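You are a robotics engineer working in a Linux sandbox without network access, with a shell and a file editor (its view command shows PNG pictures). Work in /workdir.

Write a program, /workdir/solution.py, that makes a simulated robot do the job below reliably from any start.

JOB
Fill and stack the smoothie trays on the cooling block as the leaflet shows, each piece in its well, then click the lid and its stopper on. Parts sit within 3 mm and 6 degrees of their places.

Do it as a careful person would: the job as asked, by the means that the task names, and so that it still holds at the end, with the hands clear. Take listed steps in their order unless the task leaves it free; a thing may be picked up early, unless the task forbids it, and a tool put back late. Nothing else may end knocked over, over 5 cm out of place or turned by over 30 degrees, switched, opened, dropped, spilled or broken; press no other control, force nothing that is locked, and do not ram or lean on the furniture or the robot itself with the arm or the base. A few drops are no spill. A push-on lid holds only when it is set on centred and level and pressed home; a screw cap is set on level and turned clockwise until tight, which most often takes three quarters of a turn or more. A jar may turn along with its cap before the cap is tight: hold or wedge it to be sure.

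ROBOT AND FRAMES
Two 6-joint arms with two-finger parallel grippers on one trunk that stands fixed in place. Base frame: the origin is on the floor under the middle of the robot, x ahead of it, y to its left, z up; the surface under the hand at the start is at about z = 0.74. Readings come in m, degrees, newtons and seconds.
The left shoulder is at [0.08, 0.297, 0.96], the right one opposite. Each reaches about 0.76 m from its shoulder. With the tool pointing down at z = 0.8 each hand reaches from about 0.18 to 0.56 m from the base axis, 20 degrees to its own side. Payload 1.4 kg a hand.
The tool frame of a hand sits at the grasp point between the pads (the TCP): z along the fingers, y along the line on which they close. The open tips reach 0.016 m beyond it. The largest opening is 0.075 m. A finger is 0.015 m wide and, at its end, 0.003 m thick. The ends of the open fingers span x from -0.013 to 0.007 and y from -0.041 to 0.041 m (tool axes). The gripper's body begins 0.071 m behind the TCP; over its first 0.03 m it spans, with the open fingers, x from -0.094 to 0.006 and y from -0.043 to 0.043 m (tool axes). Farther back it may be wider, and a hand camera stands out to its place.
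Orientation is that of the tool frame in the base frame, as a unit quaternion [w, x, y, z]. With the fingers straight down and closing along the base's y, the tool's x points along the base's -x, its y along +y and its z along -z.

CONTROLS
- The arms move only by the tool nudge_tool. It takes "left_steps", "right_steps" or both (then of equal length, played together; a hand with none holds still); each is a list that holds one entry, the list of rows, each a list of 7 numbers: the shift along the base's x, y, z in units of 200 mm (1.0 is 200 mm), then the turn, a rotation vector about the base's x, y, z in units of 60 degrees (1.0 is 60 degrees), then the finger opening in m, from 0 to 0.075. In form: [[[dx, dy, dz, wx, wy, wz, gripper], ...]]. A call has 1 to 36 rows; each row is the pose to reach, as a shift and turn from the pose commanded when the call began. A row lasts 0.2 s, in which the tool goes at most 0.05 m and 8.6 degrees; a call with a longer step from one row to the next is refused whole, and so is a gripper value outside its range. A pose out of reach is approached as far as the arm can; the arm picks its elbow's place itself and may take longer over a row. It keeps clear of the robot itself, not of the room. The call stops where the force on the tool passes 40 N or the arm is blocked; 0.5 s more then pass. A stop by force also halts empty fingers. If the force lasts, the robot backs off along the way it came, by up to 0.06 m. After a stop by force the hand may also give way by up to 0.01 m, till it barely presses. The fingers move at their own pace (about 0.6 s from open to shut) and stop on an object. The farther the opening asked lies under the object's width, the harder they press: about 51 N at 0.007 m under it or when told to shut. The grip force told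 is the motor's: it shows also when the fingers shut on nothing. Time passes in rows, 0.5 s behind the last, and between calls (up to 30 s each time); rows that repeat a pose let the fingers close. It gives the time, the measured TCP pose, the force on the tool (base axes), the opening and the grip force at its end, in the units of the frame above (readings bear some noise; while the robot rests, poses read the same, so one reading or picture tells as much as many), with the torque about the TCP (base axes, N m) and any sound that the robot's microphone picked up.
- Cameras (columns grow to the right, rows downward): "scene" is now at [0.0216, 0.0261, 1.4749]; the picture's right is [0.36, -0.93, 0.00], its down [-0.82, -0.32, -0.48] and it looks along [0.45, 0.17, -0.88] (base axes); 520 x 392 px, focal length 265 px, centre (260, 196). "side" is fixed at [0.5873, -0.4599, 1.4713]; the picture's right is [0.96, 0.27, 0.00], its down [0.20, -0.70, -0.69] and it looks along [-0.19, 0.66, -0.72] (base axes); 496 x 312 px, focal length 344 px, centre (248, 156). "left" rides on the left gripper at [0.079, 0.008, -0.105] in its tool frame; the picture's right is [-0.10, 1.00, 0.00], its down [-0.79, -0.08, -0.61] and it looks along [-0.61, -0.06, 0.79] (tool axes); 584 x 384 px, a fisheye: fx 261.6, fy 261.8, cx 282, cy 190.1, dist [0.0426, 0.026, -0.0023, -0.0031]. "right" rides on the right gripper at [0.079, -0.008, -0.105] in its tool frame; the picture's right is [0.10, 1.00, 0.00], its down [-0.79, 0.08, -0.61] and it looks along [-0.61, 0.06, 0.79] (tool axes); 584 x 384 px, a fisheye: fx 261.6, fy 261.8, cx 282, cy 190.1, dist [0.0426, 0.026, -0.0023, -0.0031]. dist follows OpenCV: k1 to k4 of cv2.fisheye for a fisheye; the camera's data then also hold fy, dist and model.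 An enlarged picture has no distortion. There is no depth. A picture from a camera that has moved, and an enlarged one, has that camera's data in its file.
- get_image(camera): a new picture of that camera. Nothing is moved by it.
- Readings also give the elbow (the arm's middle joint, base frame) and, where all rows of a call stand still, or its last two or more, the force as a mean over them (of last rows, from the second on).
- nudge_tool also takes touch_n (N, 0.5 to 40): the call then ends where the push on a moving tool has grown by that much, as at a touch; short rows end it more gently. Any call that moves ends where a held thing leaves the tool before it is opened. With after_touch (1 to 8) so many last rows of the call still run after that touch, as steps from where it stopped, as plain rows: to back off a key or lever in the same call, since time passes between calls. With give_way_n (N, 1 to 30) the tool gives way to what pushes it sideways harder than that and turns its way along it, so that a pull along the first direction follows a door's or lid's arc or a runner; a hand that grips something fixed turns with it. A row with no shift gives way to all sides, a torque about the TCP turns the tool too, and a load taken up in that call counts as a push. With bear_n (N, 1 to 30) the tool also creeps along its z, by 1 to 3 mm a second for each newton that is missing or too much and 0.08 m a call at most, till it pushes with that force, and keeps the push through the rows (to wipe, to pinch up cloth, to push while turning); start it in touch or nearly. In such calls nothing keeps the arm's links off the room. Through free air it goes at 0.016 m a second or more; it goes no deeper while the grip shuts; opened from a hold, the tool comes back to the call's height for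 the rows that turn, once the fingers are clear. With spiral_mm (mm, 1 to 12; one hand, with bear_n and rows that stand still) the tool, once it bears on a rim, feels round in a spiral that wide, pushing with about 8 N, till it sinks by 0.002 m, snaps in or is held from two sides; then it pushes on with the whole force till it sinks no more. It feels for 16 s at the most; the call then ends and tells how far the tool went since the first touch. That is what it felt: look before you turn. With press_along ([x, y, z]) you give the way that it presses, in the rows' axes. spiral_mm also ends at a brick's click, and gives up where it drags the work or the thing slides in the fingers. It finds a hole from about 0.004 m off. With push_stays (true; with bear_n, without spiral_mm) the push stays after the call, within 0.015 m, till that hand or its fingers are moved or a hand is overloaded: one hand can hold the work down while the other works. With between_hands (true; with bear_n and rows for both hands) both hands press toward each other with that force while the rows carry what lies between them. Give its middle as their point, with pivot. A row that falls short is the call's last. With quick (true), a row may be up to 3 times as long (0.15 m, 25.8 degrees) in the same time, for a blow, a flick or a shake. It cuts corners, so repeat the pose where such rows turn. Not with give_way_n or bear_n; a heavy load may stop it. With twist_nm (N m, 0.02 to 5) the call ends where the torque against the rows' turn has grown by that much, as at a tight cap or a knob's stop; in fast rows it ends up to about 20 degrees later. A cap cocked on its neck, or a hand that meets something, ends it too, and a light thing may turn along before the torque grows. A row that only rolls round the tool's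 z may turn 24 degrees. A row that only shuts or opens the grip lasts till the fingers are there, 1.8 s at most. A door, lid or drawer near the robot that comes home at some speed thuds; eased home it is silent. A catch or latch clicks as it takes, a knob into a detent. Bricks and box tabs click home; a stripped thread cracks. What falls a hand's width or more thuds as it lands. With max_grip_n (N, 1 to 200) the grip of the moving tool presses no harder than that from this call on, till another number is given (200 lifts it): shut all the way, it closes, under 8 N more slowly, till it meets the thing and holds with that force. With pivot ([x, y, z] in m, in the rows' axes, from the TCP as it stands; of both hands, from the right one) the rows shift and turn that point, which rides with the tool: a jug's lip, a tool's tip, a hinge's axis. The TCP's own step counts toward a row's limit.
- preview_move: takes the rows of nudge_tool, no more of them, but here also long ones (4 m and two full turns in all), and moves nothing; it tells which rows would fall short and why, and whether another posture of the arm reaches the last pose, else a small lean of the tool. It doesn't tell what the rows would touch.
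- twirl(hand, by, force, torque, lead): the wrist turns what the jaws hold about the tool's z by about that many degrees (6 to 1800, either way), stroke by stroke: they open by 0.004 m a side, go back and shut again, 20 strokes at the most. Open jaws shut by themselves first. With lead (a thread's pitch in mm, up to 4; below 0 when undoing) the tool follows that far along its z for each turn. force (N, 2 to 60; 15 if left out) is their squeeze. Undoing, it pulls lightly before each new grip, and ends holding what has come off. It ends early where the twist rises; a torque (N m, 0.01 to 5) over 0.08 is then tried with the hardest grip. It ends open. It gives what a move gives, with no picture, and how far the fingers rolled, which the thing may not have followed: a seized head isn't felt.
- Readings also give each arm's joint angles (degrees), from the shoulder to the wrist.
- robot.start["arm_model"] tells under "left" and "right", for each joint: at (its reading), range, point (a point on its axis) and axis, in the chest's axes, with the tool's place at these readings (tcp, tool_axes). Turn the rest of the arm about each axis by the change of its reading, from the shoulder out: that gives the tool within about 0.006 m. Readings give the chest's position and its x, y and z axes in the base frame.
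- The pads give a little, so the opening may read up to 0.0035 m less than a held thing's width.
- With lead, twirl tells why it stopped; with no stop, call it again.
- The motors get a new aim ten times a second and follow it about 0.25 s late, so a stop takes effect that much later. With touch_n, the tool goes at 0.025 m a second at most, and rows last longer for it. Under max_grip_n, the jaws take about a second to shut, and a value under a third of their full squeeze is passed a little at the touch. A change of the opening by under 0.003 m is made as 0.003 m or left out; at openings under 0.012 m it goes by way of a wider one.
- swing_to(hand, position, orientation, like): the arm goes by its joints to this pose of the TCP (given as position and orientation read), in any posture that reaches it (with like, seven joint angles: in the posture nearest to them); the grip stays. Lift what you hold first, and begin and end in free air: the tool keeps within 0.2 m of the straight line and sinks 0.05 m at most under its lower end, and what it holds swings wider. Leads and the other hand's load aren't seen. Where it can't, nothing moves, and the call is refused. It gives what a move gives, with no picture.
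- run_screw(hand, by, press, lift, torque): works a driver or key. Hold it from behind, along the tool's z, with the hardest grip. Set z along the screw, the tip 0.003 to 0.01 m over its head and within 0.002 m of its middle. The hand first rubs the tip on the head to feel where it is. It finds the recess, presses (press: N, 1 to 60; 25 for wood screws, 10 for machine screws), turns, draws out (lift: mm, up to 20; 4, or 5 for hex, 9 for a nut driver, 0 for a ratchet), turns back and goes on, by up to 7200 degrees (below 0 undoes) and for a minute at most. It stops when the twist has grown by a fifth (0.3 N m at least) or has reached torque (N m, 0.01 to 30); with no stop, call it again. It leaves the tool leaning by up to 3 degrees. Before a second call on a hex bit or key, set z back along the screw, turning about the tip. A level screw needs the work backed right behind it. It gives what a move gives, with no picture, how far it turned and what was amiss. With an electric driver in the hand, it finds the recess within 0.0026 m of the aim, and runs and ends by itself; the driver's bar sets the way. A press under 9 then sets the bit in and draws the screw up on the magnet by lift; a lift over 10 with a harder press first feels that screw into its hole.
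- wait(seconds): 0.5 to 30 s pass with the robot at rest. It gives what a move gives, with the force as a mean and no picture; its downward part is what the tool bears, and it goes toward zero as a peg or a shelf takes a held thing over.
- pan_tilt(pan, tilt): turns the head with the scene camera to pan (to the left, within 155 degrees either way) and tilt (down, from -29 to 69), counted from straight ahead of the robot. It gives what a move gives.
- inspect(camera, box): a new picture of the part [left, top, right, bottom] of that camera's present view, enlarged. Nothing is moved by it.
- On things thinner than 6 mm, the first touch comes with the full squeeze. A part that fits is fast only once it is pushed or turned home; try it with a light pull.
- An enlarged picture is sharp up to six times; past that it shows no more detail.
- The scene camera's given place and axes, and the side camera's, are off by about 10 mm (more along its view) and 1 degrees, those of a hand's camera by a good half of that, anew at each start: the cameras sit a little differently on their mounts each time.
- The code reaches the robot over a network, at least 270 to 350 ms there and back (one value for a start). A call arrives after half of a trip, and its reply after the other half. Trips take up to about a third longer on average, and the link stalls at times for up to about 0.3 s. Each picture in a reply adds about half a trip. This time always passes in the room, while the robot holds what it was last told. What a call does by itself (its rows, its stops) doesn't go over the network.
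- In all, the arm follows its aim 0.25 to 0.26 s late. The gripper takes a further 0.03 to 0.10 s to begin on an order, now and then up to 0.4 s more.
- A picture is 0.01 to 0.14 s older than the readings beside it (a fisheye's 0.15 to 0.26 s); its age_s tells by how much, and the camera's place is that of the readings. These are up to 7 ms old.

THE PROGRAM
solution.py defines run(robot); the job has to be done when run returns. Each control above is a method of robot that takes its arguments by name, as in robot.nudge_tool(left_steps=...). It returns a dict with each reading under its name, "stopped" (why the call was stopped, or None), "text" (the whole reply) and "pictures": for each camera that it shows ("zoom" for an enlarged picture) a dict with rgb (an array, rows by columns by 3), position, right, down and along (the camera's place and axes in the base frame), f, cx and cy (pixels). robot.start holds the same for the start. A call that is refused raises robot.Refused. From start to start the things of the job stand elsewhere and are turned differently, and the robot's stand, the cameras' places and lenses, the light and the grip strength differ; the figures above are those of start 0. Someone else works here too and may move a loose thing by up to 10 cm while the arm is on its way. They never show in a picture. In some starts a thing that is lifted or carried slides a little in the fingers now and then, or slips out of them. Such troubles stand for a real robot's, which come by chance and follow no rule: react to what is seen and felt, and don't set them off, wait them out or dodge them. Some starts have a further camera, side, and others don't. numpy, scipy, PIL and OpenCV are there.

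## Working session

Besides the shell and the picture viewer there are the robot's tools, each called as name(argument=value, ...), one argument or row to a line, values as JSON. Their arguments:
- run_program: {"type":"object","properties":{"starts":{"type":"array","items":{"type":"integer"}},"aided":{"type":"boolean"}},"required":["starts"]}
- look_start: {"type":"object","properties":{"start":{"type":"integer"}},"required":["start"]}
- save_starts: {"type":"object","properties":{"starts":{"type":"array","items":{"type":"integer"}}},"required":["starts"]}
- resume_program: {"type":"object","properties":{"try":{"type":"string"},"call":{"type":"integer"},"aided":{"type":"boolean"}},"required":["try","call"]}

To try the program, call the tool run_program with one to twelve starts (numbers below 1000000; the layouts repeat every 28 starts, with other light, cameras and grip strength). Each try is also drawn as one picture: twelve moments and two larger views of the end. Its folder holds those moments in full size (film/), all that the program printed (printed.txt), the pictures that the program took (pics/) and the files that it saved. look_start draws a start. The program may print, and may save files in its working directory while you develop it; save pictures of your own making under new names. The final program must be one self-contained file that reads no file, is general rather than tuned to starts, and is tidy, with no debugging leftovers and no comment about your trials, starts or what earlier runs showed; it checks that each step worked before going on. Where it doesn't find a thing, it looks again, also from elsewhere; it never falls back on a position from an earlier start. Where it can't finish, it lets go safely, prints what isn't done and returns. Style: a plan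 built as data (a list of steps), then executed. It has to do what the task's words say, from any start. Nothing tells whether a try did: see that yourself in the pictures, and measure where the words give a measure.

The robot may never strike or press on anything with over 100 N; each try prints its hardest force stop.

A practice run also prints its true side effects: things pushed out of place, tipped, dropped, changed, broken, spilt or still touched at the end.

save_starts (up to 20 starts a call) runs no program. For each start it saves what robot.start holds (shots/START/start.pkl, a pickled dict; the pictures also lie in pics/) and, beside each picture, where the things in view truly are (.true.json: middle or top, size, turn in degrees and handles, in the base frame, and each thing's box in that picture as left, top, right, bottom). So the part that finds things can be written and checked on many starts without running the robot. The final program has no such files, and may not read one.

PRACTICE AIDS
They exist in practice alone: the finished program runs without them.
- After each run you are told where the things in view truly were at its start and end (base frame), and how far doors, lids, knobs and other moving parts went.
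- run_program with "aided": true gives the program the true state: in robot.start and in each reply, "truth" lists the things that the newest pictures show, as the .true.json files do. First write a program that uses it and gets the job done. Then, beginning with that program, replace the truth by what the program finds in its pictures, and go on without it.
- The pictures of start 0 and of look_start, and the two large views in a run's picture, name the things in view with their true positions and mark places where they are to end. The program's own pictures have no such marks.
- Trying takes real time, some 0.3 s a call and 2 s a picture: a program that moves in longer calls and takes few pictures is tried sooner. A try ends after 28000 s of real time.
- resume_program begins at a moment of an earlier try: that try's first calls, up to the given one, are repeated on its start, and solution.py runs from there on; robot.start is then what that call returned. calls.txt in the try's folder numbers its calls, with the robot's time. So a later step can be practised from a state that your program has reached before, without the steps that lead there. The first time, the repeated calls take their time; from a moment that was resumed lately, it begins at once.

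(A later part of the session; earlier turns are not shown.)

```bash
cd /workdir && cat src/e_arm.py src/f_room.py
```

```text
# ---------------------------------------------------------------- cameras and arms

class Camera:
    """Takes enlarged pictures of given places."""

    def __init__(self, robot, name):
        self.robot, self.name, self.lens = robot, name, robot.start["pictures"][name]
        self.fisheye, self.cast = self.lens.get("model") == "fisheye", np.array([-0.055, 0.04])

    def pixels(self, local):
        lens, off_axis = self.lens, norm(local[:, :2], axis=1, keepdims=True) + 1e-9
        angle = np.arctan2(off_axis, local[:, 2:]).clip(0, 1.4)
        if self.fisheye:
            radius = angle * (1 + sum(k * angle ** (2 * n + 2) for n, k in enumerate(lens["dist"])))
        else:
            radius = np.tan(angle)
        return local[:, :2] / off_axis * radius * lens["f"] + [lens["cx"], lens["cy"]]

    def enlarge(self, pose, window):
        return View(self.robot.inspect(camera=self.name, box=[int(v) for v in window])["pictures"]["zoom"], pose, self.cast)

    def look(self, pose, points):
        """A picture that shows some points; of a fisheye's field only the middle enlarges well."""
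        size = np.array(self.lens["rgb"].shape[1::-1])
        span = np.minimum(size, size.min() - 8) if self.fisheye else size
        low, high = (size - span) / 2, (size + span) / 2
        pixels = self.pixels(transform(inv(pose), points)).clip(low, high)
        half = np.clip((np.ptp(pixels, axis=0) / span).max(), size[0] / span[0] / 6, 1) * span / 2
        middle = np.clip((pixels.min(0) + pixels.max(0)) / 2, low + half, high - half)
        return self.enlarge(pose, [*(middle - half), *(middle + half)])


class Arm:
    """One arm: moves in joint space against the joints' friction, and knows where its hand and camera are."""

    DROOP = np.array([0, -0.18, -0.12, 0, 0, 0]) * DEG
    BACKLASH = np.array([0.18, 0.09, 0, 0, 0.08, 0.05]) * DEG
    STIFFNESS = np.array([80, 80, 80, 10, 10, 10])
    PARKED = {"left": np.array([110, 5, 100, 75, 0, 0]) * DEG, "right": np.array([-100, 5, 100, 75, 0, 0]) * DEG}

    def __init__(self, robot, side):
        self.robot, self.side, self.camera = robot, side, Camera(robot, side)
        self.links, self.clicked = np.zeros(6), False
        self.read(robot.start)
        self.aim, self.anchored, self.opening = self.motors, False, WIDEST
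        self.calibration = Calibration(ARM_BASES[side], inv(self.reading) @ camera_pose(self.camera.lens))

    def read(self, reply):
        w, *xyz = reply[f"{self.side}_orientation"]
        self.reading = frame(reply[f"{self.side}_position"], Rotation.from_quat([*xyz, w]).as_matrix())
        angles, mirror = reply[f"{self.side}_joint angles"], 1 if self.side == "left" else -1
        self.motors = np.array([-mirror * angles[0], angles[1], angles[3], angles[4],
                                mirror * (angles[5] - 90), -mirror * angles[6]]) * DEG
        self.links = np.clip(self.links, self.motors - self.BACKLASH, self.motors + self.BACKLASH)
        self.gap, self.grip_force = reply[f"{self.side}_finger_gap"], reply[f"{self.side}_finger_force"]
        self.clicked |= any(sound in str(reply.get("heard")) for sound in ("snap", "click"))
        return reply

    @staticmethod
    def friction(joints):
        """How far each joint's aim has to lead it; the shoulder's share grows with its load."""
        load = np.sin(joints[..., SHOULDER, None]).clip(0) * (np.arange(6) == SHOULDER)
        return (np.array([0.34, 0.75, 0.80, 0.73, 0.72, 0.69]) + 1.0 * load) * DEG

    @property
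    def tool(self):
        return self.calibration.tool(self.links)

    def look(self, points):
        view = self.camera.look(self.calibration.camera(self.links), points)
        fingers = view.cover(finger_solids(self.gap) + [PALM], self.tool)
        view.hidden = ndimage.binary_dilation(fingers, iterations=int(0.0008 * view.scale(self.tool[:3, 3])) + 2)
        return view

    def find_mount(self):
        """Find where the camera sits on the hand from the outline of the fingers."""
        view = self.camera.enlarge(self.calibration.mount, (182, 90, 382, 290))
        fingers = Shape("dark", 0.05, finger_solids(self.gap, FINGER[:3]), roughness=0.00025)
        starts = frame(np.vstack([0 * X, 0.008 * np.eye(3), -0.008 * np.eye(3)]))
        found = max((fit([view], fingers, start, freedom(0.008, 0.6, 0.6), 0.016) for start in starts), key=support_of)
        self.calibration.mount = inv(found.pose) @ self.calibration.mount

    def anchor(self):
        """Command the present pose outright, so that the commanded pose is known again."""
        pose = frame(ARM_BASES[self.side]) @ forward(self.motors)
        x, y, z, w = Rotation.from_matrix(pose[:3, :3]).as_quat().tolist()
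        reply = self.robot.swing_to(hand=self.side, position=pose[:3, 3].tolist(), orientation=[w, x, y, z])
        self.aim, self.anchored = self.motors, not reply["stopped"]
        self.read(reply)

    def back_off(self):
        """After a stop, lift the hand off whatever it met and anchor it anew."""
        homeward = unit((ARM_BASES[self.side] - self.reading[:3, 3]) * [1, 1, 0])
        for shift in (0.025 * Z, 0.025 * (Z + homeward), 0.025 * (Z - homeward)):
            if not self.anchored:
                self.nudge(np.outer([0.3, 0.7, 1, 1], shift), np.zeros((4, 3)))
                with suppress(self.robot.Refused):
                    self.anchor()

    def nudge(self, shifts, spins, **options):
        rows = np.c_[np.divide(shifts, 0.2), np.divide(spins, 60 * DEG), [self.opening] * len(shifts)]
        return self.read(self.robot.nudge_tool(**{f"{self.side}_steps": [rows.tolist()]}, **options))

    def send(self, aims, hold=4, **options):
        """Command a run of joint aims, split into rows of allowed length, and let the arm come to rest."""
        rows = [self.aim]
        for aim in np.clip(aims, LOWEST - SPARE, HIGHEST + SPARE):
            shift, spin = difference(forward(aim), forward(rows[-1]))
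            rows += list(np.linspace(rows[-1], aim, int(max(norm(shift) / 0.048, norm(spin) / (8.3 * DEG))) + 2)[1:])
        rows = np.array(rows[1:] + rows[-1:] * hold)
        for first in range(0, len(rows), 36):
            batch = rows[first:first + 36]
            reply = self.nudge(*difference(forward(batch), forward(self.aim)), **options)
            self.aim = batch[-1]
            if reply["stopped"] or "out of reach" in reply["text"]:
                self.anchored = False
                raise Setback(f"the {self.side} arm did not get there: {reply['stopped'] or 'out of reach'}")
        return reply

    def rest(self, hold=1, **options):
        """Aim every joint at where it stands, so that it neither pushes nor creeps."""
        return self.send([self.motors + self.DROOP if self.anchored else self.aim], hold, **options)

    def follow(self, path, **options):
        """Run through joint waypoints, each joint led by its friction and the slower wrist joints a row ahead."""
        path = np.vstack([self.motors, path])
        ahead = np.vstack([path[1:], path[-1]])
        heading = ahead - np.vstack([path[0], path[:-1]])
        aims = np.hstack([path[:, :WRIST], ahead[:, WRIST:]])
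        lead = self.friction(path) * np.tanh(heading / (0.03 * DEG))
        lead[:2, SHOULDER] *= 1.3
        return self.send(aims + self.DROOP + lead, **options)

    def without_shoulder(self, joints, target, point, radius=0.02):
        """Joint angles that bring a point of the tool to its target while the shoulder, which moves in jerks, stays."""
        joints, free = joints.copy(), np.arange(6) != SHOULDER
        for _ in range(3):
            poses = self.calibration.tool(joints + 1e-5 * np.eye(7, 6, -1))
            errors = np.hstack(difference(poses @ frame(point), target @ frame(point))) * [1, 1, 1, 0.025, 0.025, radius]
            joints[free] -= np.linalg.lstsq((errors[1:] - errors[0])[free].T / 1e-5, errors[0], rcond=None)[0]
        return joints.clip(LOWEST - SPARE + DEG, HIGHEST + SPARE - DEG)

    def settle(self, target, point, tolerance, rounds, radius=0.02):
        """Creep, joint by joint, until a point of the tool is within tolerance of its target. Returns the miss."""
        lead = self.friction(self.motors)
        for attempt in range(rounds + 1):
            wanted = self.without_shoulder(self.links, target, point, radius)
            poses = self.calibration.tool(np.vstack([self.links + np.diag(wanted - self.links), wanted]))
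            errors = np.hstack(difference(poses @ frame(point), self.tool @ frame(point)))
            *misses, miss = norm(errors * [1, 1, 0.6, 0.02, 0.02, radius], axis=1)
            if miss < tolerance or attempt == rounds:
                return miss
            way = np.sign(wanted - self.links) * (np.array(misses) >= min(0.55 * tolerance, max(misses)))
            goal = np.where(way, wanted + way * self.BACKLASH, self.motors)
            shares = np.linspace(0, 1, int(miss / 0.0015) + 2)[1:, None]
            shares = np.where(np.arange(6) < WRIST, shares, np.minimum(shares + shares[0], 1))
            self.send(self.motors + shares * (goal - self.motors) + way * lead + self.DROOP)
            lead = np.clip(lead + 0.35 * way * (goal - self.motors), 0, 3 * self.friction(goal))

    def glide(self, path, pace, **options):
        """Follow a fine path at the given metres per row, starting and ending gently."""
        path = np.vstack([self.motors, path])
        shifts, spins = difference(forward(path[1:]), forward(path[:-1]))
        rows = np.r_[0, np.cumsum(np.maximum(norm(shifts, axis=1) / pace, norm(spins, axis=1) / (7 * DEG)) + 1e-9)]
        count = int(rows[-1] + 2.5)
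        speeds = np.minimum(np.minimum(np.arange(count), np.arange(count)[::-1]) * 0.4 + 0.3, 1)
        marks = np.cumsum(speeds) / speeds.sum() * rows[-1]
        return self.follow(np.transpose([np.interp(marks, rows, angles) for angles in path.T]), **options)

    def rise(self, height):
        """Lift the fingertips straight up by a little."""
        self.glide([self.without_shoulder(self.motors, moved(self.tool, height * Z), TIPS)], 0.004, hold=1)

    def poise(self, target, point, height):
        """Go to a height over the target, with the shoulder already where the target needs it."""
        joints = self.without_shoulder(self.calibration.joints(target), moved(target, height * Z), point)
        self.glide([joints], 0.007)

    def drift(self, point, depth):
        """How far a point of the tool goes sideways as the shoulder alone lets it down by some depth."""
        way = transform(forward(self.motors + 1e-5 * np.eye(6)[SHOULDER]), point) - transform(forward(self.motors), point)
        return way * [1, 1, 0] * depth / -way[2]

    def dip(self):
        """Sink by about a centimetre on the shoulder's arc, which keeps the hand's aim better than a straight path."""
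        start = self.motors + self.DROOP + self.friction(self.motors) * np.eye(6)[SHOULDER]
        self.send(np.linspace(start, start + 2 * DEG * np.eye(6)[SHOULDER], 7), hold=2)

    def push(self, joints, point, force):
        """Aim past some joint angles by as much as the soft joints yield to a force through a point of the tool."""
        places = (forward(joints + 1e-5 * np.eye(7, 6, -1)) @ frame(point))[:, :3, 3]
        torques = (places[1:] - places[0]) / 1e-5 @ force
        self.send(np.linspace(self.aim, joints + self.DROOP + torques / self.STIFFNESS, 6)[1:], hold=3)

    def press(self, target, point):
        """Push straight down at the target, harder and harder, till something clicks; then ease off."""
        joints = self.calibration.joints(target)
        for force in (8, 14, 20, 26, 32, 37):
            if not self.clicked:
                self.push(joints, point, -force * Z)
        self.push(joints, point, 0 * Z)

    def open(self, opening):
        self.opening = float(np.clip(opening, 0, WIDEST))
        self.rest(hold=3)

    def shut(self, force):
        self.opening = 0.0
        self.rest(hold=9, max_grip_n=force)

# ---------------------------------------------------------------- finding things

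SURE = 0.42


@dataclass(eq=False)
class Thing:
    """support: how well the pictures bear its pose out; 0 where the pose is only reckoned."""
    kind: str
    pose: np.ndarray
    support: float = 0.0

    @property
    def place(self):
        return self.pose[:3, 3]


def small_things(view, kinds, z, shown=1.0):
    """The patches in a view that have the colour and about the outline of a small part with its middle at height z."""
    height, width = view.hidden.shape
    points = view.on_plane(np.stack(np.meshgrid(np.arange(width), np.arange(height)), -1), z)
    scale = view.scale(points[height // 2, width // 2])
    tone = chroma(cv2.GaussianBlur(view.rgb, (0, 0), min(0.0013 * scale, 2.5))) - view.cast
    rival = np.min([colour_distance(tone, colour) for colour in ("grey", "wood")], 0).clip(0, 1.7)
    found = []
    for kind in kinds:
        shape = SHAPES[kind]
        like = (colour_distance(tone, shape.colour) < rival) & ~view.hidden
        density = cv2.GaussianBlur(like.astype(np.float32), (0, 0), 0.007 * scale)
        peaks = (density == ndimage.maximum_filter(density, int(0.025 * scale) | 1)) & (density > 0.4) & (density < 0.99)
        patch = points[like]
        for centre in points[peaks]:
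            for _ in range(3):
                near = patch[norm(patch - centre, axis=1) < 1.2 * shape.radius + 0.003]
                centre = near.mean(0) if len(near) else centre
            if len(near) < 10 or view.shows(view.project(around(centre, 0.012))).mean() < shown:
                continue
            along = np.linalg.eigh(np.cov(near[:, :2].T))[1][:, 1]
            pose = level(centre - Z * np.vstack(shape.solids)[:, 2].mean(), np.arctan2(along[1], along[0]))
            covered = view.cover(shape.solids, pose)
            nearby = (norm(patch - centre, axis=1) < shape.radius + 0.008).sum()
            overlap = (covered & like).sum() / (nearby + (covered & ~like).sum())
            if overlap > 0.25:
                found.append(Thing(kind, pose, overlap))
    return found


def distinct(things):
    kept = []
    for thing in sorted(things, key=support_of, reverse=True):
        if all(norm(thing.place - other.place) > 0.019 for other in kept):
            kept.append(thing)
    return kept


def spotted(view, thing):
    """Where a view shows a small part near its supposed place, if it does."""
    middle = thing.place[2] + np.vstack(SHAPES[thing.kind].solids)[:, 2].mean()
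    near = [other for other in small_things(view, [thing.kind], middle, 0.55) if norm(other.place - thing.place) < 0.021]
    return distinct(near)[0].place if near else None


def drop_of(kind, poses):
    """How far a part's lowest point lies under its origin."""
    return -(poses[..., 2, :3] @ np.vstack(BODIES[kind]).T).min(-1)


def around(place, radius):
    return circle(radius, 0, count=12)[0] + place


def resting_pose(views, thing, floors):
    """Fit a small part, lying flat on one of the floors if the pictures allow that, else toppled or leaning."""
    kind, shape = thing.kind, SHAPES[thing.kind]

    def best(places, turns, floors, loose, reach):
        starts = [frame(views[0].on_plane(views[0].project(place), floor + drop_of(kind, axes)), axes[:3, :3])
                  for place, axes, floor in product(places, turns, floors)]
        return max((fit(views, shape, start, loose, reach, slack=0.003) for start in starts), key=support_of)

    upright = turn(Z, yaw_of(thing.pose))
    flat = best([thing.place], [upright], floors, freedom(0.01, 0.3, 20, 0.002 if kind == "stopper" else 0.0007), 0.008)
    if flat.support > (0.66 if len(floors) == 1 else 0.72):
        return flat
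    places = [thing.place, flat.pose[:3, 3]]
    sides = [upright @ turn(Z, yaw * DEG) @ turn(X, tilt * DEG)
             for yaw, tilt in product(range(0, 360, 24 if kind in ROUND else 180), TOPPLED_REST[kind])]
    toppled = best(places, sides, [np.mean(floors)], freedom(0.005, 3, 15, 0.001 + np.std(floors)), 0.006)
    slopes = upright @ frame(axes=rotation([0 * X, *around(0, 25 * DEG)[::3]]))
    leaning = best(places[1:], [*slopes, thing.pose, toppled.pose], [min(floors) + 0.002], freedom(0.005, 12, 20, 0.003), 0.005)
    doubts = [(flat, 0), (toppled, 0.045), (leaning, 0.16 if len(floors) == 1 else 0.07)]
    return max(doubts, key=lambda entry: entry[0].support - entry[1])[0]


def holder_in(view, board):
    """The stopper's wooden ring, told from the wooden board by its dark hole."""
    cell = 0.001
    rgb, points = from_above(view, board[:3, 3], 0.17, BOARD_Z + 0.008, cell)
    radii = norm(np.mgrid[-13:14, -13:14], axis=0)
    ring = ((radii > 6.5) & (radii < 10.8)).astype(np.float32)
    match = np.pad(cv2.matchTemplate(rgb.mean(-1), ring, cv2.TM_CCOEFF_NORMED), 13)
    match *= cv2.blur(view.likeness(rgb, "wood"), (15, 15)) > 0.5
    best = np.unravel_index(match.argmax(), match.shape)
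    return [Thing("holder", level(points[best] - 0.004 * Z), match[best])] if match[best] > 0.45 else []


def corner_heights(pose):
    return transform(pose, box((*-RIM_HALF, 0), (*RIM_HALF, 0)))[..., 2]


def nested(thing, base):
    """Whether a tray or the lid lies level in the rim of the part below it."""
    offset = inv(base.pose @ frame(RISE[thing.kind] * Z)) @ thing.pose
    return np.abs(corner_heights(offset)).max() < 0.0025 and norm(offset[:2, 3]) < 0.12


class Room:
    """What stands where on the table, as the head camera sees it."""

    def __init__(self, robot):
        self.robot, self.camera = robot, Camera(robot, "scene")
        self.things, self.stacked = [], ["block"]
        self.board, self.table_edge, self.overview, self.stack_view = None, 0.0, None, None
        self.misalignment, self.relays = np.eye(4), []
        self.turn_head(*HEAD_POSES[0])

    def turn_head(self, pan, tilt):
        self.robot.pan_tilt(pan=pan, tilt=tilt)
        self.head = camera_pose(self.robot.get_image(camera="scene")["pictures"]["scene"])

    @property
    def eye(self):
        return self.head @ self.misalignment

    def look(self, points):
        return self.camera.look(self.eye, points)

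    def all(self, *kinds):
        return [thing for thing in self.things if thing.kind in kinds]

    def the(self, kind):
        if not self.all(kind):
            raise Setback(f"the {kind} is not in sight")
        return self.all(kind)[0]

    @property
    def top(self):
        return self.the(self.stacked[-1])

    def level_camera(self):
        """Correct the camera's height and tilt so that the rims lie level at their known heights."""
        rims = self.all("block", *TRAYS)
        corners = transform(np.array([rim.pose for rim in rims]), box((*-RIM_HALF, 0), (*RIM_HALF, 0)))
        heights = np.array([[USUAL_TOP[rim.kind]] for rim in rims])

        def correction(values):
            return moved(self.eye, values[0] * Z, (*values[1:], 0)) @ inv(self.eye)

        def errors(values):
            return (transform(correction(values), corners)[..., 2] - heights).ravel() / 0.0005

        values = np.zeros(3)
        for loss in ("soft_l1", "cauchy"):
            values = least_squares(errors, values, loss=loss, x_scale=0.01).x
        self.misalignment = inv(self.head) @ correction(values) @ self.eye
        self.things = []

    def flat_guesses(self, kind, view):
        """Rough poses for the block, a tray or the lid, the likeliest first."""
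        stack_z = USUAL_TOP["block"] + sum(RISE[part] for part in {kind, *self.stacked})
        guesses = [thing.pose for thing in self.all(kind)]
        for z in {stack_z} if kind in self.stacked else {stack_z, USUAL_TOP[kind]}:
            if kind == "lid":
                guesses += lid_guesses(view, (0.45, 0.1), 0.5, z)
            else:
                depth = BLOCK_HEIGHT if kind == "block" else TRAY_HEIGHT
                guesses += [match_box(view, pixels, z, depth)[0] for pixels in blobs(view.mask(SHAPES[kind].colour))[:2]]
        rough = [fit([view], SHAPES[kind], guess, freedom(0.01, 1.5, 5, 0.006), 0.012) for guess in guesses]
        return [found.pose for found in sorted(rough, key=support_of, reverse=True)]

    def find_flat(self, kind, view):
        """Find the block, a tray or the lid in a view, and refine it in a closer one unless it stands as before."""
        shape, known = SHAPES[kind], self.all(kind)
        if known and known[0].support:
            again = fit([view], shape, known[0].pose, freedom(0.003, 0.1, 2, 0.0003), 0.004)
            shift, spin = difference(again.pose, known[0].pose)
            if again.support > 0.3 and norm(shift) + shape.radius * norm(spin) < 0.0015:
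                return known
        for guess in self.flat_guesses(kind, view)[:2]:
            close = self.look(around(guess[:3, 3], 0.125))
            found = fit([close], shape, guess, freedom(0.01, 3, 3, 0.015), 0.008)
            for spin in around(0, 14 * DEG)[::3] @ guess[:3, :3].T:
                if found.support < 0.55:
                    leaning = fit([close], shape, moved(guess, spin=spin), freedom(0.02, 10, 8), 0.02)
                    found = max(found, leaning, key=support_of)
            if found.support > 0.4:
                half_turn = any(found.pose[:3, 0] @ thing.pose[:3, 0] < 0 for thing in known)
                return [Thing(kind, found.pose @ turn(Z, np.pi * half_turn), found.support)]
        return []

    def find_board(self):
        """The pose of the board that holds the pieces, and the table's near edge."""
        rgb, points = from_above(self.overview, (0.5, 0.0), 0.45, BOARD_Z, 0.003)
        wood = ndimage.binary_closing(self.overview.likeness(rgb, "wood") > 0.5)
        patches = [patch for patch in blobs(wood) if len(patch) > 2000]
        if patches:
            patch = min(patches, key=lambda patch: patch[:, 1].mean())
            centre, sides, degrees = cv2.minAreaRect(points[patch[:, 1], patch[:, 0], :2].astype(np.float32))
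            if self.board is None or norm(np.sort(sides)[::-1] - 2 * BOARD_HALF) < 0.012:
                self.board = level((*centre, BOARD_Z), (degrees + 90 * (sides[0] < sides[1])) * DEG)
        if self.board is None:
            raise Setback("the board with the pieces is not in sight")
        if not self.table_edge:
            xs, (x, y) = points[0, :, 0], self.board[:2, 3]
            brightness = np.median(rgb[np.abs(points[:, 0, 1] - y) < 0.25].mean(-1), 0)
            dark = brightness < 0.6 * np.median(brightness[xs > x])
            self.table_edge = xs[dark & (xs < x - BOARD_HALF[0] - 0.02)].max(initial=PLATE_EDGE)

    def floors(self, place):
        """The heights of the surfaces that a small part at this place may rest on."""
        heights = [TABLE_Z]
        slabs = [(self.board, BOARD_HALF, 0)] + [(thing.pose, RIM_HALF, FLOOR_Z[thing.kind]) for thing in self.all(*FLOOR_Z)]
        slabs += [(lid.pose, -0.015, KNOB_HEIGHT - 0.003) for lid in self.all("lid")]
        for pose, half, floor in slabs:
            local = transform(inv(pose), place)[:2]
            inside = (half - np.abs(local)).min()
            if inside > -0.035:
                heights = heights * int(inside < 0.015) + [transform(pose, (*local, floor))[2]]
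        return heights

    def top_up(self, pose):
        """Of a piece's two look-alike poses the one whose top faces up or, if it is toppled, the way that it fell."""
        fall = self.board[:3, :2] @ (transform(inv(self.board), pose[:3, 3])[:2] / BOARD_HALF) ** 5
        for place, way in self.relays:
            fall = way if norm(place - pose[:3, 3]) < 0.03 else fall
        return pose @ turn(X, np.pi * (pose[:3, 2] @ (fall if tilt_of(pose) > TOPPLED else Z) < 0))

    def find_small(self, view):
        """The small parts in a view, other than those on the stack."""
        top, hidden = self.top, view.hidden
        view.hidden = (hidden | view.cover(LEAFLET, frame(self.board[:3, 3]))
                       | view.cover([box((*-RIM_HALF - 0.002, TABLE_Z - top.place[2]), (*RIM_HALF + 0.002, 0))], top.pose))
        found, view.hidden = small_things(view, SMALL, BOARD_Z + 0.008), hidden
        for thing in found:
            height = np.mean(self.floors(thing.place)).clip(0, BOARD_Z + LID_HEIGHT) + drop_of(thing.kind, thing.pose)
            thing.pose[:3, 3] = view.on_plane(view.project(thing.place), height)
        return [thing for thing in found if thing.place[0] > self.table_edge + 0.004]

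    def find_on_stack(self):
        """Measure the top of the stack closely, and find the small parts that lie on it."""
        top = self.top
        view = self.stack_view = self.look(around(top.place - 0.01 * Z, 0.115))
        top.pose = fit([view], SHAPES[top.kind], top.pose, freedom(0.003, 1, 2), 0.004).pose
        view.hidden = ~view.cover([box((*-RIM_HALF + WALL, 0), (*RIM_HALF - WALL, 0))], top.pose)
        kinds = {"block": (), "lid": ("stopper",)}.get(top.kind, PIECES)
        return small_things(view, kinds, top.place[2] + FLOOR_Z[top.kind] + 0.009)

    def on_stack(self, thing):
        local = transform(inv(self.top.pose), thing.place)
        return (np.abs(local[:2]) < RIM_HALF).all() and local[2] > WELL_FLOOR_Z

    def sits(self, kind, seat, leeway=1.0):
        """Whether a piece of this kind lies flat in its seat on top of the stack; in doubt a closer look decides."""
        def fits(view):
            found = fit([view], SHAPES[kind], seat, freedom(0.004, 0.3, 10, 0.0003), 0.005)
            shift, spin = np.divide(difference(found.pose, seat), leeway)
            return found.support > 0.38 / leeway and norm(shift) < 0.0021 and (kind in ROUND or abs(spin[2]) < 8 * DEG)

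        there = any(norm(thing.place - seat[:3, 3]) < 0.012 for thing in self.all(kind))
        return there and (fits(self.stack_view) or fits(self.look(around(seat[:3, 3], 0.03))))

    def follow_stack(self):
        """Find the top of the stack again, and move along with it what is known to lie on it."""
        top = self.top
        for found in self.find_flat(top.kind, self.look(around(top.place, 0.25))):
            motion = found.pose @ inv(top.pose)
            for thing in list(filter(self.on_stack, self.things)):
                thing.pose = motion @ thing.pose

    def survey_flats(self):
        """Find the trays, the lid and the top of the stack; the arms have to be out of the way."""
        view = self.overview = self.look(box((0.24, -0.4, TABLE_Z), (0.75, 0.84, BOARD_Z + TRAY_HEIGHT)))
        if self.board is None:
            tones = chroma(from_above(view, (0.55, 0.1), 0.3, TABLE_Z, 0.01)[0]).reshape(-1, 2)
            view.cast = self.camera.cast = commonest_tone(tones, view.cast)
        self.find_board()
        view.hidden = view.cover(LEAFLET[3:], frame(self.board[:3, 3]))
        flats = [thing for kind in RISE if kind not in self.stacked for thing in self.find_flat(kind, view)]
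        top = self.all(self.stacked[-1])
        over = [thing for thing, base in product(flats, top) if norm(thing.place - base.place) < 0.1]
        if over and nested(over[0], top[0]):
            self.stacked.append(over[0].kind)
            self.things = flats
        else:
            self.things = flats + (top if over else self.find_flat(self.stacked[-1], view))

    def survey_small(self):
        """Find the pieces, the stopper and its holder."""
        found = self.find_small(self.overview)
        for thing in found:
            thing.support *= 0.6
        for ahead in (-0.09, 0.11):
            view = self.look(box((-0.13, -0.2, 0), (0.13, 0.2, 0)) + self.board[:3, 3] + ahead * X)
            found += self.find_small(view) + holder_in(view, self.board)
        self.things += distinct([thing for thing in found + self.find_on_stack() if thing.support > 0.35])

    def search(self, kind):
        """Look for a part all over the table, patch by patch and with the head turned other ways."""
        found = []
        for pan, tilt in HEAD_POSES[::-1]:
            self.turn_head(pan, tilt)
            for left, top in product((0, 150, 300), (30, 180)) if kind in SMALL else ():
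                found += self.find_small(self.camera.enlarge(self.eye, (left, top, left + 220, top + 166)))
            if kind not in SMALL:
                found += self.find_flat(kind, self.camera.enlarge(self.eye, (0, 0, 520, 392)))
        return distinct([thing for thing in found if thing.kind == kind and thing.support > SURE])
```

```bash
cd /workdir && cat src/g_plan.py
```

```text
# ---------------------------------------------------------------- keeping clear and choosing grips

def hand_points(opening):
    """Points on the fingers, palm, camera and wrist, in the tool frame."""
    rails = [[(row[x], side * (opening / 2 + row[y]), row[0]) for row in FINGER]
             for x, y, side in product((1, 2), (3, 4), (1, -1))]
    heights = np.array([0.016, 0.012, 0.007, 0.002, -0.004, -0.01, -0.017, -0.025, -0.034, -0.044, -0.051, -0.058])
    fingers = np.array([[np.interp(-heights, -FINGER[:, 0], column) for column in np.transpose(rail)] for rail in rails])
    fingers = np.concatenate([fingers, (fingers[2:4] + fingers[6:8]) / 2]).transpose(0, 2, 1).reshape(-1, 3)
    palm = list(product(np.linspace(-0.097, 0.01, 6), np.linspace(-0.05, 0.05, 5), [-0.053]))
    wrist = lathe([(0.032, -0.11), (0.035, -0.16), (0.05, -0.2)], 8) - TCP_ASIDE * X
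    return np.vstack([fingers, palm, PALM, HAND_CAMERA, wrist, [(0.035, 0, -0.11)]])


class Terrain:
    """A height map of everything that a hand must keep clear of, widened by several margins."""

    CELL, CORNER, CELLS = 0.0015, np.array([0.1, -0.55]), (560, 960)
    PENALTIES = {0.0015: 30, 0.003: 2.5, 0.006: 0.8, 0.012: 0.25}

    def __init__(self, room, without=None):
        self.heights, self.eye, self.relays = np.full(self.CELLS, TABLE_Z, np.float32), room.eye[:3, 3], room.relays
        solids = [PLATE, transform(room.board, rectangle(BOARD_HALF, 0.011, 0)[0])]
        solids += [strip + room.board[:3, 3] for strip in LEAFLET]
        solids += [transform(thing.pose, solid) for thing in room.things if thing is not without for solid in BODIES[thing.kind]]
        for solid in sorted(solids, key=lambda solid: solid[:, 2].max()):
            outline = np.round((solid[:, :2] - self.CORNER) / self.CELL)[:, ::-1].astype(np.int32)
            cv2.fillConvexPoly(self.heights, cv2.convexHull(outline), float(max(solid[:, 2].max(), TABLE_Z)))
        self.widened = []
        for margin in self.PENALTIES:
            cells = round(margin / self.CELL)
            disc = norm(np.mgrid[-cells:cells + 1, -cells:cells + 1], axis=0) < cells - 0.2
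            self.widened.append(cv2.dilate(self.heights, disc.astype(np.uint8)).ravel())

    def cells(self, points):
        cells = ((points[..., :2] - self.CORNER) / self.CELL + 0.5).astype(int).clip(0, np.subtract(self.CELLS, 1))
        return cells @ [self.CELLS[1], 1]

    def crowding(self, poses, points):
        """A penalty for each pose that grows as the points come near things."""
        points = transform(poses, points)
        cells = self.cells(points)
        depths = [(heights[cells] - points[..., 2]).max(-1) for heights in self.widened]
        return sum(penalty * np.clip((depth + 0.002) / 0.003, 0, 1) for penalty, depth in zip(self.PENALTIES.values(), depths))

    def free_spots(self, spots, radius):
        """Those of some places that the head sees and around which the table or the board is bare, at that height."""
        cells = self.cells(spots[:, None] + np.vstack([around(0, reach) for reach in np.linspace(0, radius, 4)]))
        low, high = self.heights.ravel()[cells].min(1), self.widened[-1][cells].max(1)
        spots = np.c_[spots[:, :2], high][(high < low + 0.001) & (high < BOARD_Z + 0.001)]
        rays = spots + np.multiply.outer(np.linspace(0.01, 0.25, 25), self.eye - spots) + around(0, 0.012)[::3, None, None]
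        return spots[(self.widened[-1][self.cells(rays)] < rays[..., 2]).all((0, 1))]

    def lift_needed(self, poses, points):
        points = transform(poses, points)
        return (self.widened[-1][self.cells(points)] - points[..., 2]).max(-1)


Grip = namedtuple("Grip", "width opening force point")
GRIPS = {
    "banana": Grip(0.031, 0.011, 1.0, 0.0115 * Z),
    "apricot": Grip(0.031, 0.011, 4.0, 0.012 * Z),
    "date": Grip(0.020, 0.0116, 1.0, 0.012 * Z),
    "nut": Grip(0.020, 0.011, 4.0, 0.012 * Z),
    "stopper": Grip(0.014, 0.016, 45, 0.011 * Z),
    "lid": Grip(2 * KNOB_RADIUS, 0.016, 45, 0.0105 * Z),
    **dict.fromkeys(TRAYS, Grip(WALL, 0.019, 45, 0.006 * Z)),
}
LONG_WIDTH, FLANGE_WIDTH, OVER_RIDGE = 0.040, 0.022, 0.002
STEEP, STEEPEST = 43 * DEG, 54 * DEG
LEAN_RANGE = (-26 * DEG, 40 * DEG)
RELAY_COST, BLOCKED_COST = 5.0, 25.0
PRESSED = ("lid", "stopper")
HARD_TO_SEE_ON = {"banana": BOARD_Z, "nut": BOARD_Z, "lid": TABLE_Z}


def upright_lean(held):
    """How far the tool leans, camera side down, when a thing that it holds so is upright."""
    return np.arctan2(-held[:, 2, 0], -held[:, 2, 2])


def holds(thing):
    """Ways to hold a thing from above: tool poses in its frame, the widths gripped and how much each is disliked."""
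    kind, width = thing.kind, GRIPS[thing.kind].width
    if kind in TRAYS:
        spots = [(level((along, side * (RIM_HALF[1] - WALL / 2), -0.009)), width, 250 * along ** 2)
                 for side in (1, -1) for along in (-0.06, -0.03, 0, 0.03, 0.06)]
        spots += [(level((side * (RIM_HALF[0] - WALL / 2), along, -0.009), np.pi / 2), width, 0.5 + 250 * along ** 2)
                  for side in (1, -1) for along in (-0.03, 0, 0.03)]
    elif kind in ROUND or kind == "lid":
        rings = {"stopper": [(0.0125, width, 0), (0.002, FLANGE_WIDTH, 4)], "lid": [(0.008, width, 0)]}.get(kind, [(0, width, 0)])
        spots = [(level(height * Z, yaw), *ring) for height, *ring in rings for yaw in np.arange(0, 180, 15) * DEG]
    else:
        spots = [(np.eye(4), width, 0), (turn(Z, np.pi / 2), LONG_WIDTH, 0.7)]
        spots += [(turn(X, roll * DEG), 0.017, 1.0) for roll in (-120, -60, 60, 120) if tilt_of(thing.pose) > TOPPLED]
    skews = np.array([0, -10, 10, -20, 20, -28, 28] if kind in TRAYS else [0, -8, 8] if kind in PIECES else [0]) * DEG
    index, half_turn, skew, lean = np.array(list(product(range(len(spots)), (0, np.pi), skews, np.arange(0, 360, 7.5) * DEG))).T
    places, widths, dislikes = (np.array(column)[index.astype(int)] for column in zip(*spots))
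    axes = places @ turn(Z, half_turn)
    taken, held = (axes @ turn(X, angle) @ turn(Y, np.pi - lean) for angle in (skew, skew * (kind not in TRAYS)))
    up = (thing.pose @ taken)[:, 2]
    offset = frame(-GRIPS[kind].point + 0.004 * up[:, :1] * X - np.abs(up[:, 1:2]) * widths[:, None] * 0.3 * Z)
    if kind in PIECES and thing.place[2] > USUAL_TOP["block"] or kind == "stopper" and tilt_of(thing.pose) > TOPPLED:
        offset = offset @ frame(OVER_RIDGE * up[:, :3])
    keep = -up[:, 2] > np.cos(STEEPEST)
    if kind == "stopper":
        keep &= (widths == FLANGE_WIDTH) | (np.abs(upright_lean(held) - 20 * DEG) < 78 * DEG)
    dislikes = dislikes + (skew != 0) * 1.0 + 5 * np.abs(skew) + 5 * (-up[:, 2] < np.cos(STEEP))
    return (taken @ offset)[keep], (held @ offset)[keep], widths[keep], dislikes[keep]


def pose_costs(arm, terrain, poses, opening):
    """How awkward each tool pose is: its lean, a stretched arm, nearness to limits and to things, and a blocked view."""
    joints = arm.calibration.joints(poses)
    margin = joint_margin(joints)
    costs = np.where(margin > 0, (tilt_of(poses) / (30 * DEG)) ** 2 + 3 * np.exp(-margin.clip(0) / (5 * DEG)), np.inf)
    sight = np.linspace(0.5 * TIPS, arm.calibration.mount[:3, 3], 12)[4:]
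    reachable = np.isfinite(costs)
    _, first, back = np.unique(poses[reachable].round(4) + 0.0, axis=0, return_index=True, return_inverse=True)
    crowding = [terrain.crowding(batch, hand_points(opening)) + 0.05 * terrain.crowding(batch, sight)
                for batch in np.array_split(poses[reachable][first], len(first) // 500 + 1)]
    costs[reachable] += np.concatenate(crowding)[back.ravel()]
    as_read = transform(arm.calibration.base @ forward(joints[reachable]), np.vstack([PALM, HAND_CAMERA]))
    off_plate = (as_read[..., ::2] - [PLATE_EDGE, PLATE_TOP]).max(-1).min(-1)
    costs[reachable] += BLOCKED_COST * ((0.024 - off_plate).clip(0) / 0.016) ** 2
    costs += 0.05 * joints[..., ROLL] ** 2 + 3.5 * np.exp((LOWEST - joints)[..., ELBOW] / (16 * DEG))
    return np.where(costs < BLOCKED_COST, costs, np.inf)


def turned_copies(kind, pose):
    """The poses in which a part looks the same."""
    return pose @ turn(Z, np.arange(0, 360, 15 if kind in ROUND else 180) * DEG)


@dataclass(eq=False)
class Grasp:
    """pose: the tool's as it takes the thing; hold: the same in the thing's frame; direct: it can go to its seat so."""
    cost: float
    arm: Arm
    thing: Thing
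    pose: np.ndarray
    hold: np.ndarray
    width: float
    direct: bool

    @property
    def point(self):
        """Where the thing's origin is in the tool frame."""
        return inv(self.hold)[:3, 3]

    @property
    def opening(self):
        return self.width + GRIPS[self.thing.kind].opening

    @property
    def load(self):
        return transform(inv(self.hold), np.vstack(BODIES[self.thing.kind]))


def best_grasp(arm, terrain, thing, seat, failed=(), near=None, loyalty=1):
    """The best way for an arm to take a thing: for carrying it to its seat if that can be, else for setting it down."""
    taken, held, widths, costs = holds(thing)
    poses, onward = thing.pose @ taken, np.full(len(taken), np.inf)
    for width in set(widths):
        rows = widths == width
        costs[rows] += pose_costs(arm, terrain, poses[rows], width + GRIPS[thing.kind].opening)
        rows &= costs < costs.min() + 12
        if rows.any() and seat is not None and not (thing.kind in PIECES and tilt_of(thing.pose) > TOPPLED):
            goals = turned_copies(thing.kind, seat) @ held[rows, None]
            onward[rows] = 1.5 * pose_costs(arm, terrain, goals, width + GRIPS[thing.kind].opening).min(1)
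    onward += (thing.kind in PRESSED) * (tilt_of(held) / (24 * DEG)) ** 4 + np.where(widths == FLANGE_WIDTH, np.inf, 0)
    for pose in failed:
        shifts, spins = difference(poses, pose)
        costs += 1.5 * (norm(shifts, axis=1) < 0.02) * np.exp(-(norm(spins, axis=1) / (30 * DEG)) ** 2)
    if near is not None:
        shifts, spins = difference(poses, near)
        costs += loyalty * (np.tanh(norm(shifts, axis=1) / 0.1) + np.tanh(norm(spins, axis=1) / (20 * DEG)))
    upright = upright_lean(held)
    relay = RELAY_COST + np.minimum(7 * np.abs(upright - upright.clip(*LEAN_RANGE)) + 12 * np.abs(held[:, 2, 1]), 11)
    passed_on = arm.side == "left" or any(norm(place - thing.place) < 0.03 for place, _ in terrain.relays)
    relay += np.inf if thing.kind in TRAYS else 2 * RELAY_COST * (passed_on and tilt_of(thing.pose) < 10 * DEG)
    best = np.argmin(costs + np.minimum(onward, relay))
    return Grasp(costs[best] + min(onward[best], relay[best]), arm, thing, poses[best], held[best], widths[best],
                 onward[best] < relay[best])


def relay_poses(grasp, room):
    """Poses in which a part can be set down for the left arm, upright or nearer to that, else as it lay; and their costs."""
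    kind, up, terrain = grasp.thing.kind, grasp.thing.pose[2, :3], Terrain(room)
    size = SHAPES[kind].radius
    grid = np.array(list(product(np.arange(room.table_edge + 0.06 + size / 2, 0.52, 0.012), np.arange(-0.16, 0.3, 0.012), [0])))
    spots, costs = [], []
    for radius, cramped in ((0.032, 0), (0.02, 1), (0.01, 3)):
        free = terrain.free_spots(grid, radius + size / 2)
        awkward = sum(((norm((free - ARM_BASES[side])[:, :2], axis=1) - 0.43) / 0.08) ** 2 for side in {"left", grasp.arm.side})
        awkward = awkward + 1.5 * (np.abs(free[:, 2] - HARD_TO_SEE_ON.get(kind, 0)) < 0.005)
        awkward = awkward + 2 * np.exp((0.12 + size - norm((free - room.top.place)[:, :2], axis=1)) / 0.04)
        for index in np.argsort(awkward):
            if len(spots) < 5 + 2 * cramped and all(norm(free[index] - spot) > 0.03 for spot in spots):
                spots, costs = [*spots, free[index]], [*costs, awkward[index] + cramped]
    leans = [lean * DEG for lean in (0, 15, 30, 42, 60)[:4 if kind in ROUND else 5] if not lean or up[2] < np.cos((lean + 30) * DEG)]
    leans += [np.arccos(up[2])] if up[2] < np.cos(15 * DEG) else []
    index, lean, yaw = np.reshape(list(product(range(len(spots)), leans, np.arange(0, 360, 15) * DEG)), (-1, 3)).T
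    poses = turn(Z, yaw) @ turn(unit(np.cross(up, Z)), lean)
    poses[:, :3, 3] = np.reshape(spots, (-1, 3))[index.astype(int)] + drop_of(kind, poses)[:, None] * Z
    facing_the_arm = (unit((poses[:, :3, 3] - ARM_BASES["left"])[:, :2]) * poses[:, :2, 2]).sum(1) ** 2
    no_gain = (lean > 0) & (np.cos(lean) < up[2] + 0.01)
    unsteady = np.minimum((lean / (22 if kind in ROUND else 12) / DEG) ** 2, 6) + lean
    in_the_way = np.where(terrain.lift_needed(poses, np.vstack(BODIES[kind])) > 0.003, np.inf, 0)
    costs = np.array(costs)[index.astype(int)] + unsteady + 8 * no_gain + 2 * facing_the_arm + in_the_way
    return np.array([*poses, grasp.thing.pose]), np.r_[costs, BLOCKED_COST]


Step = namedtuple("Step", "action part onto well")


def seat_of(step, base):
    """Where a step's part belongs, for the pose of what it goes onto."""
    if step.well:
        return base @ frame((*WELLS[step.well], WELL_FLOOR_Z + drop_of(step.part, np.eye(4))))
    return base @ frame(RISE.get(step.part, KNOB_HEIGHT) * Z)
```

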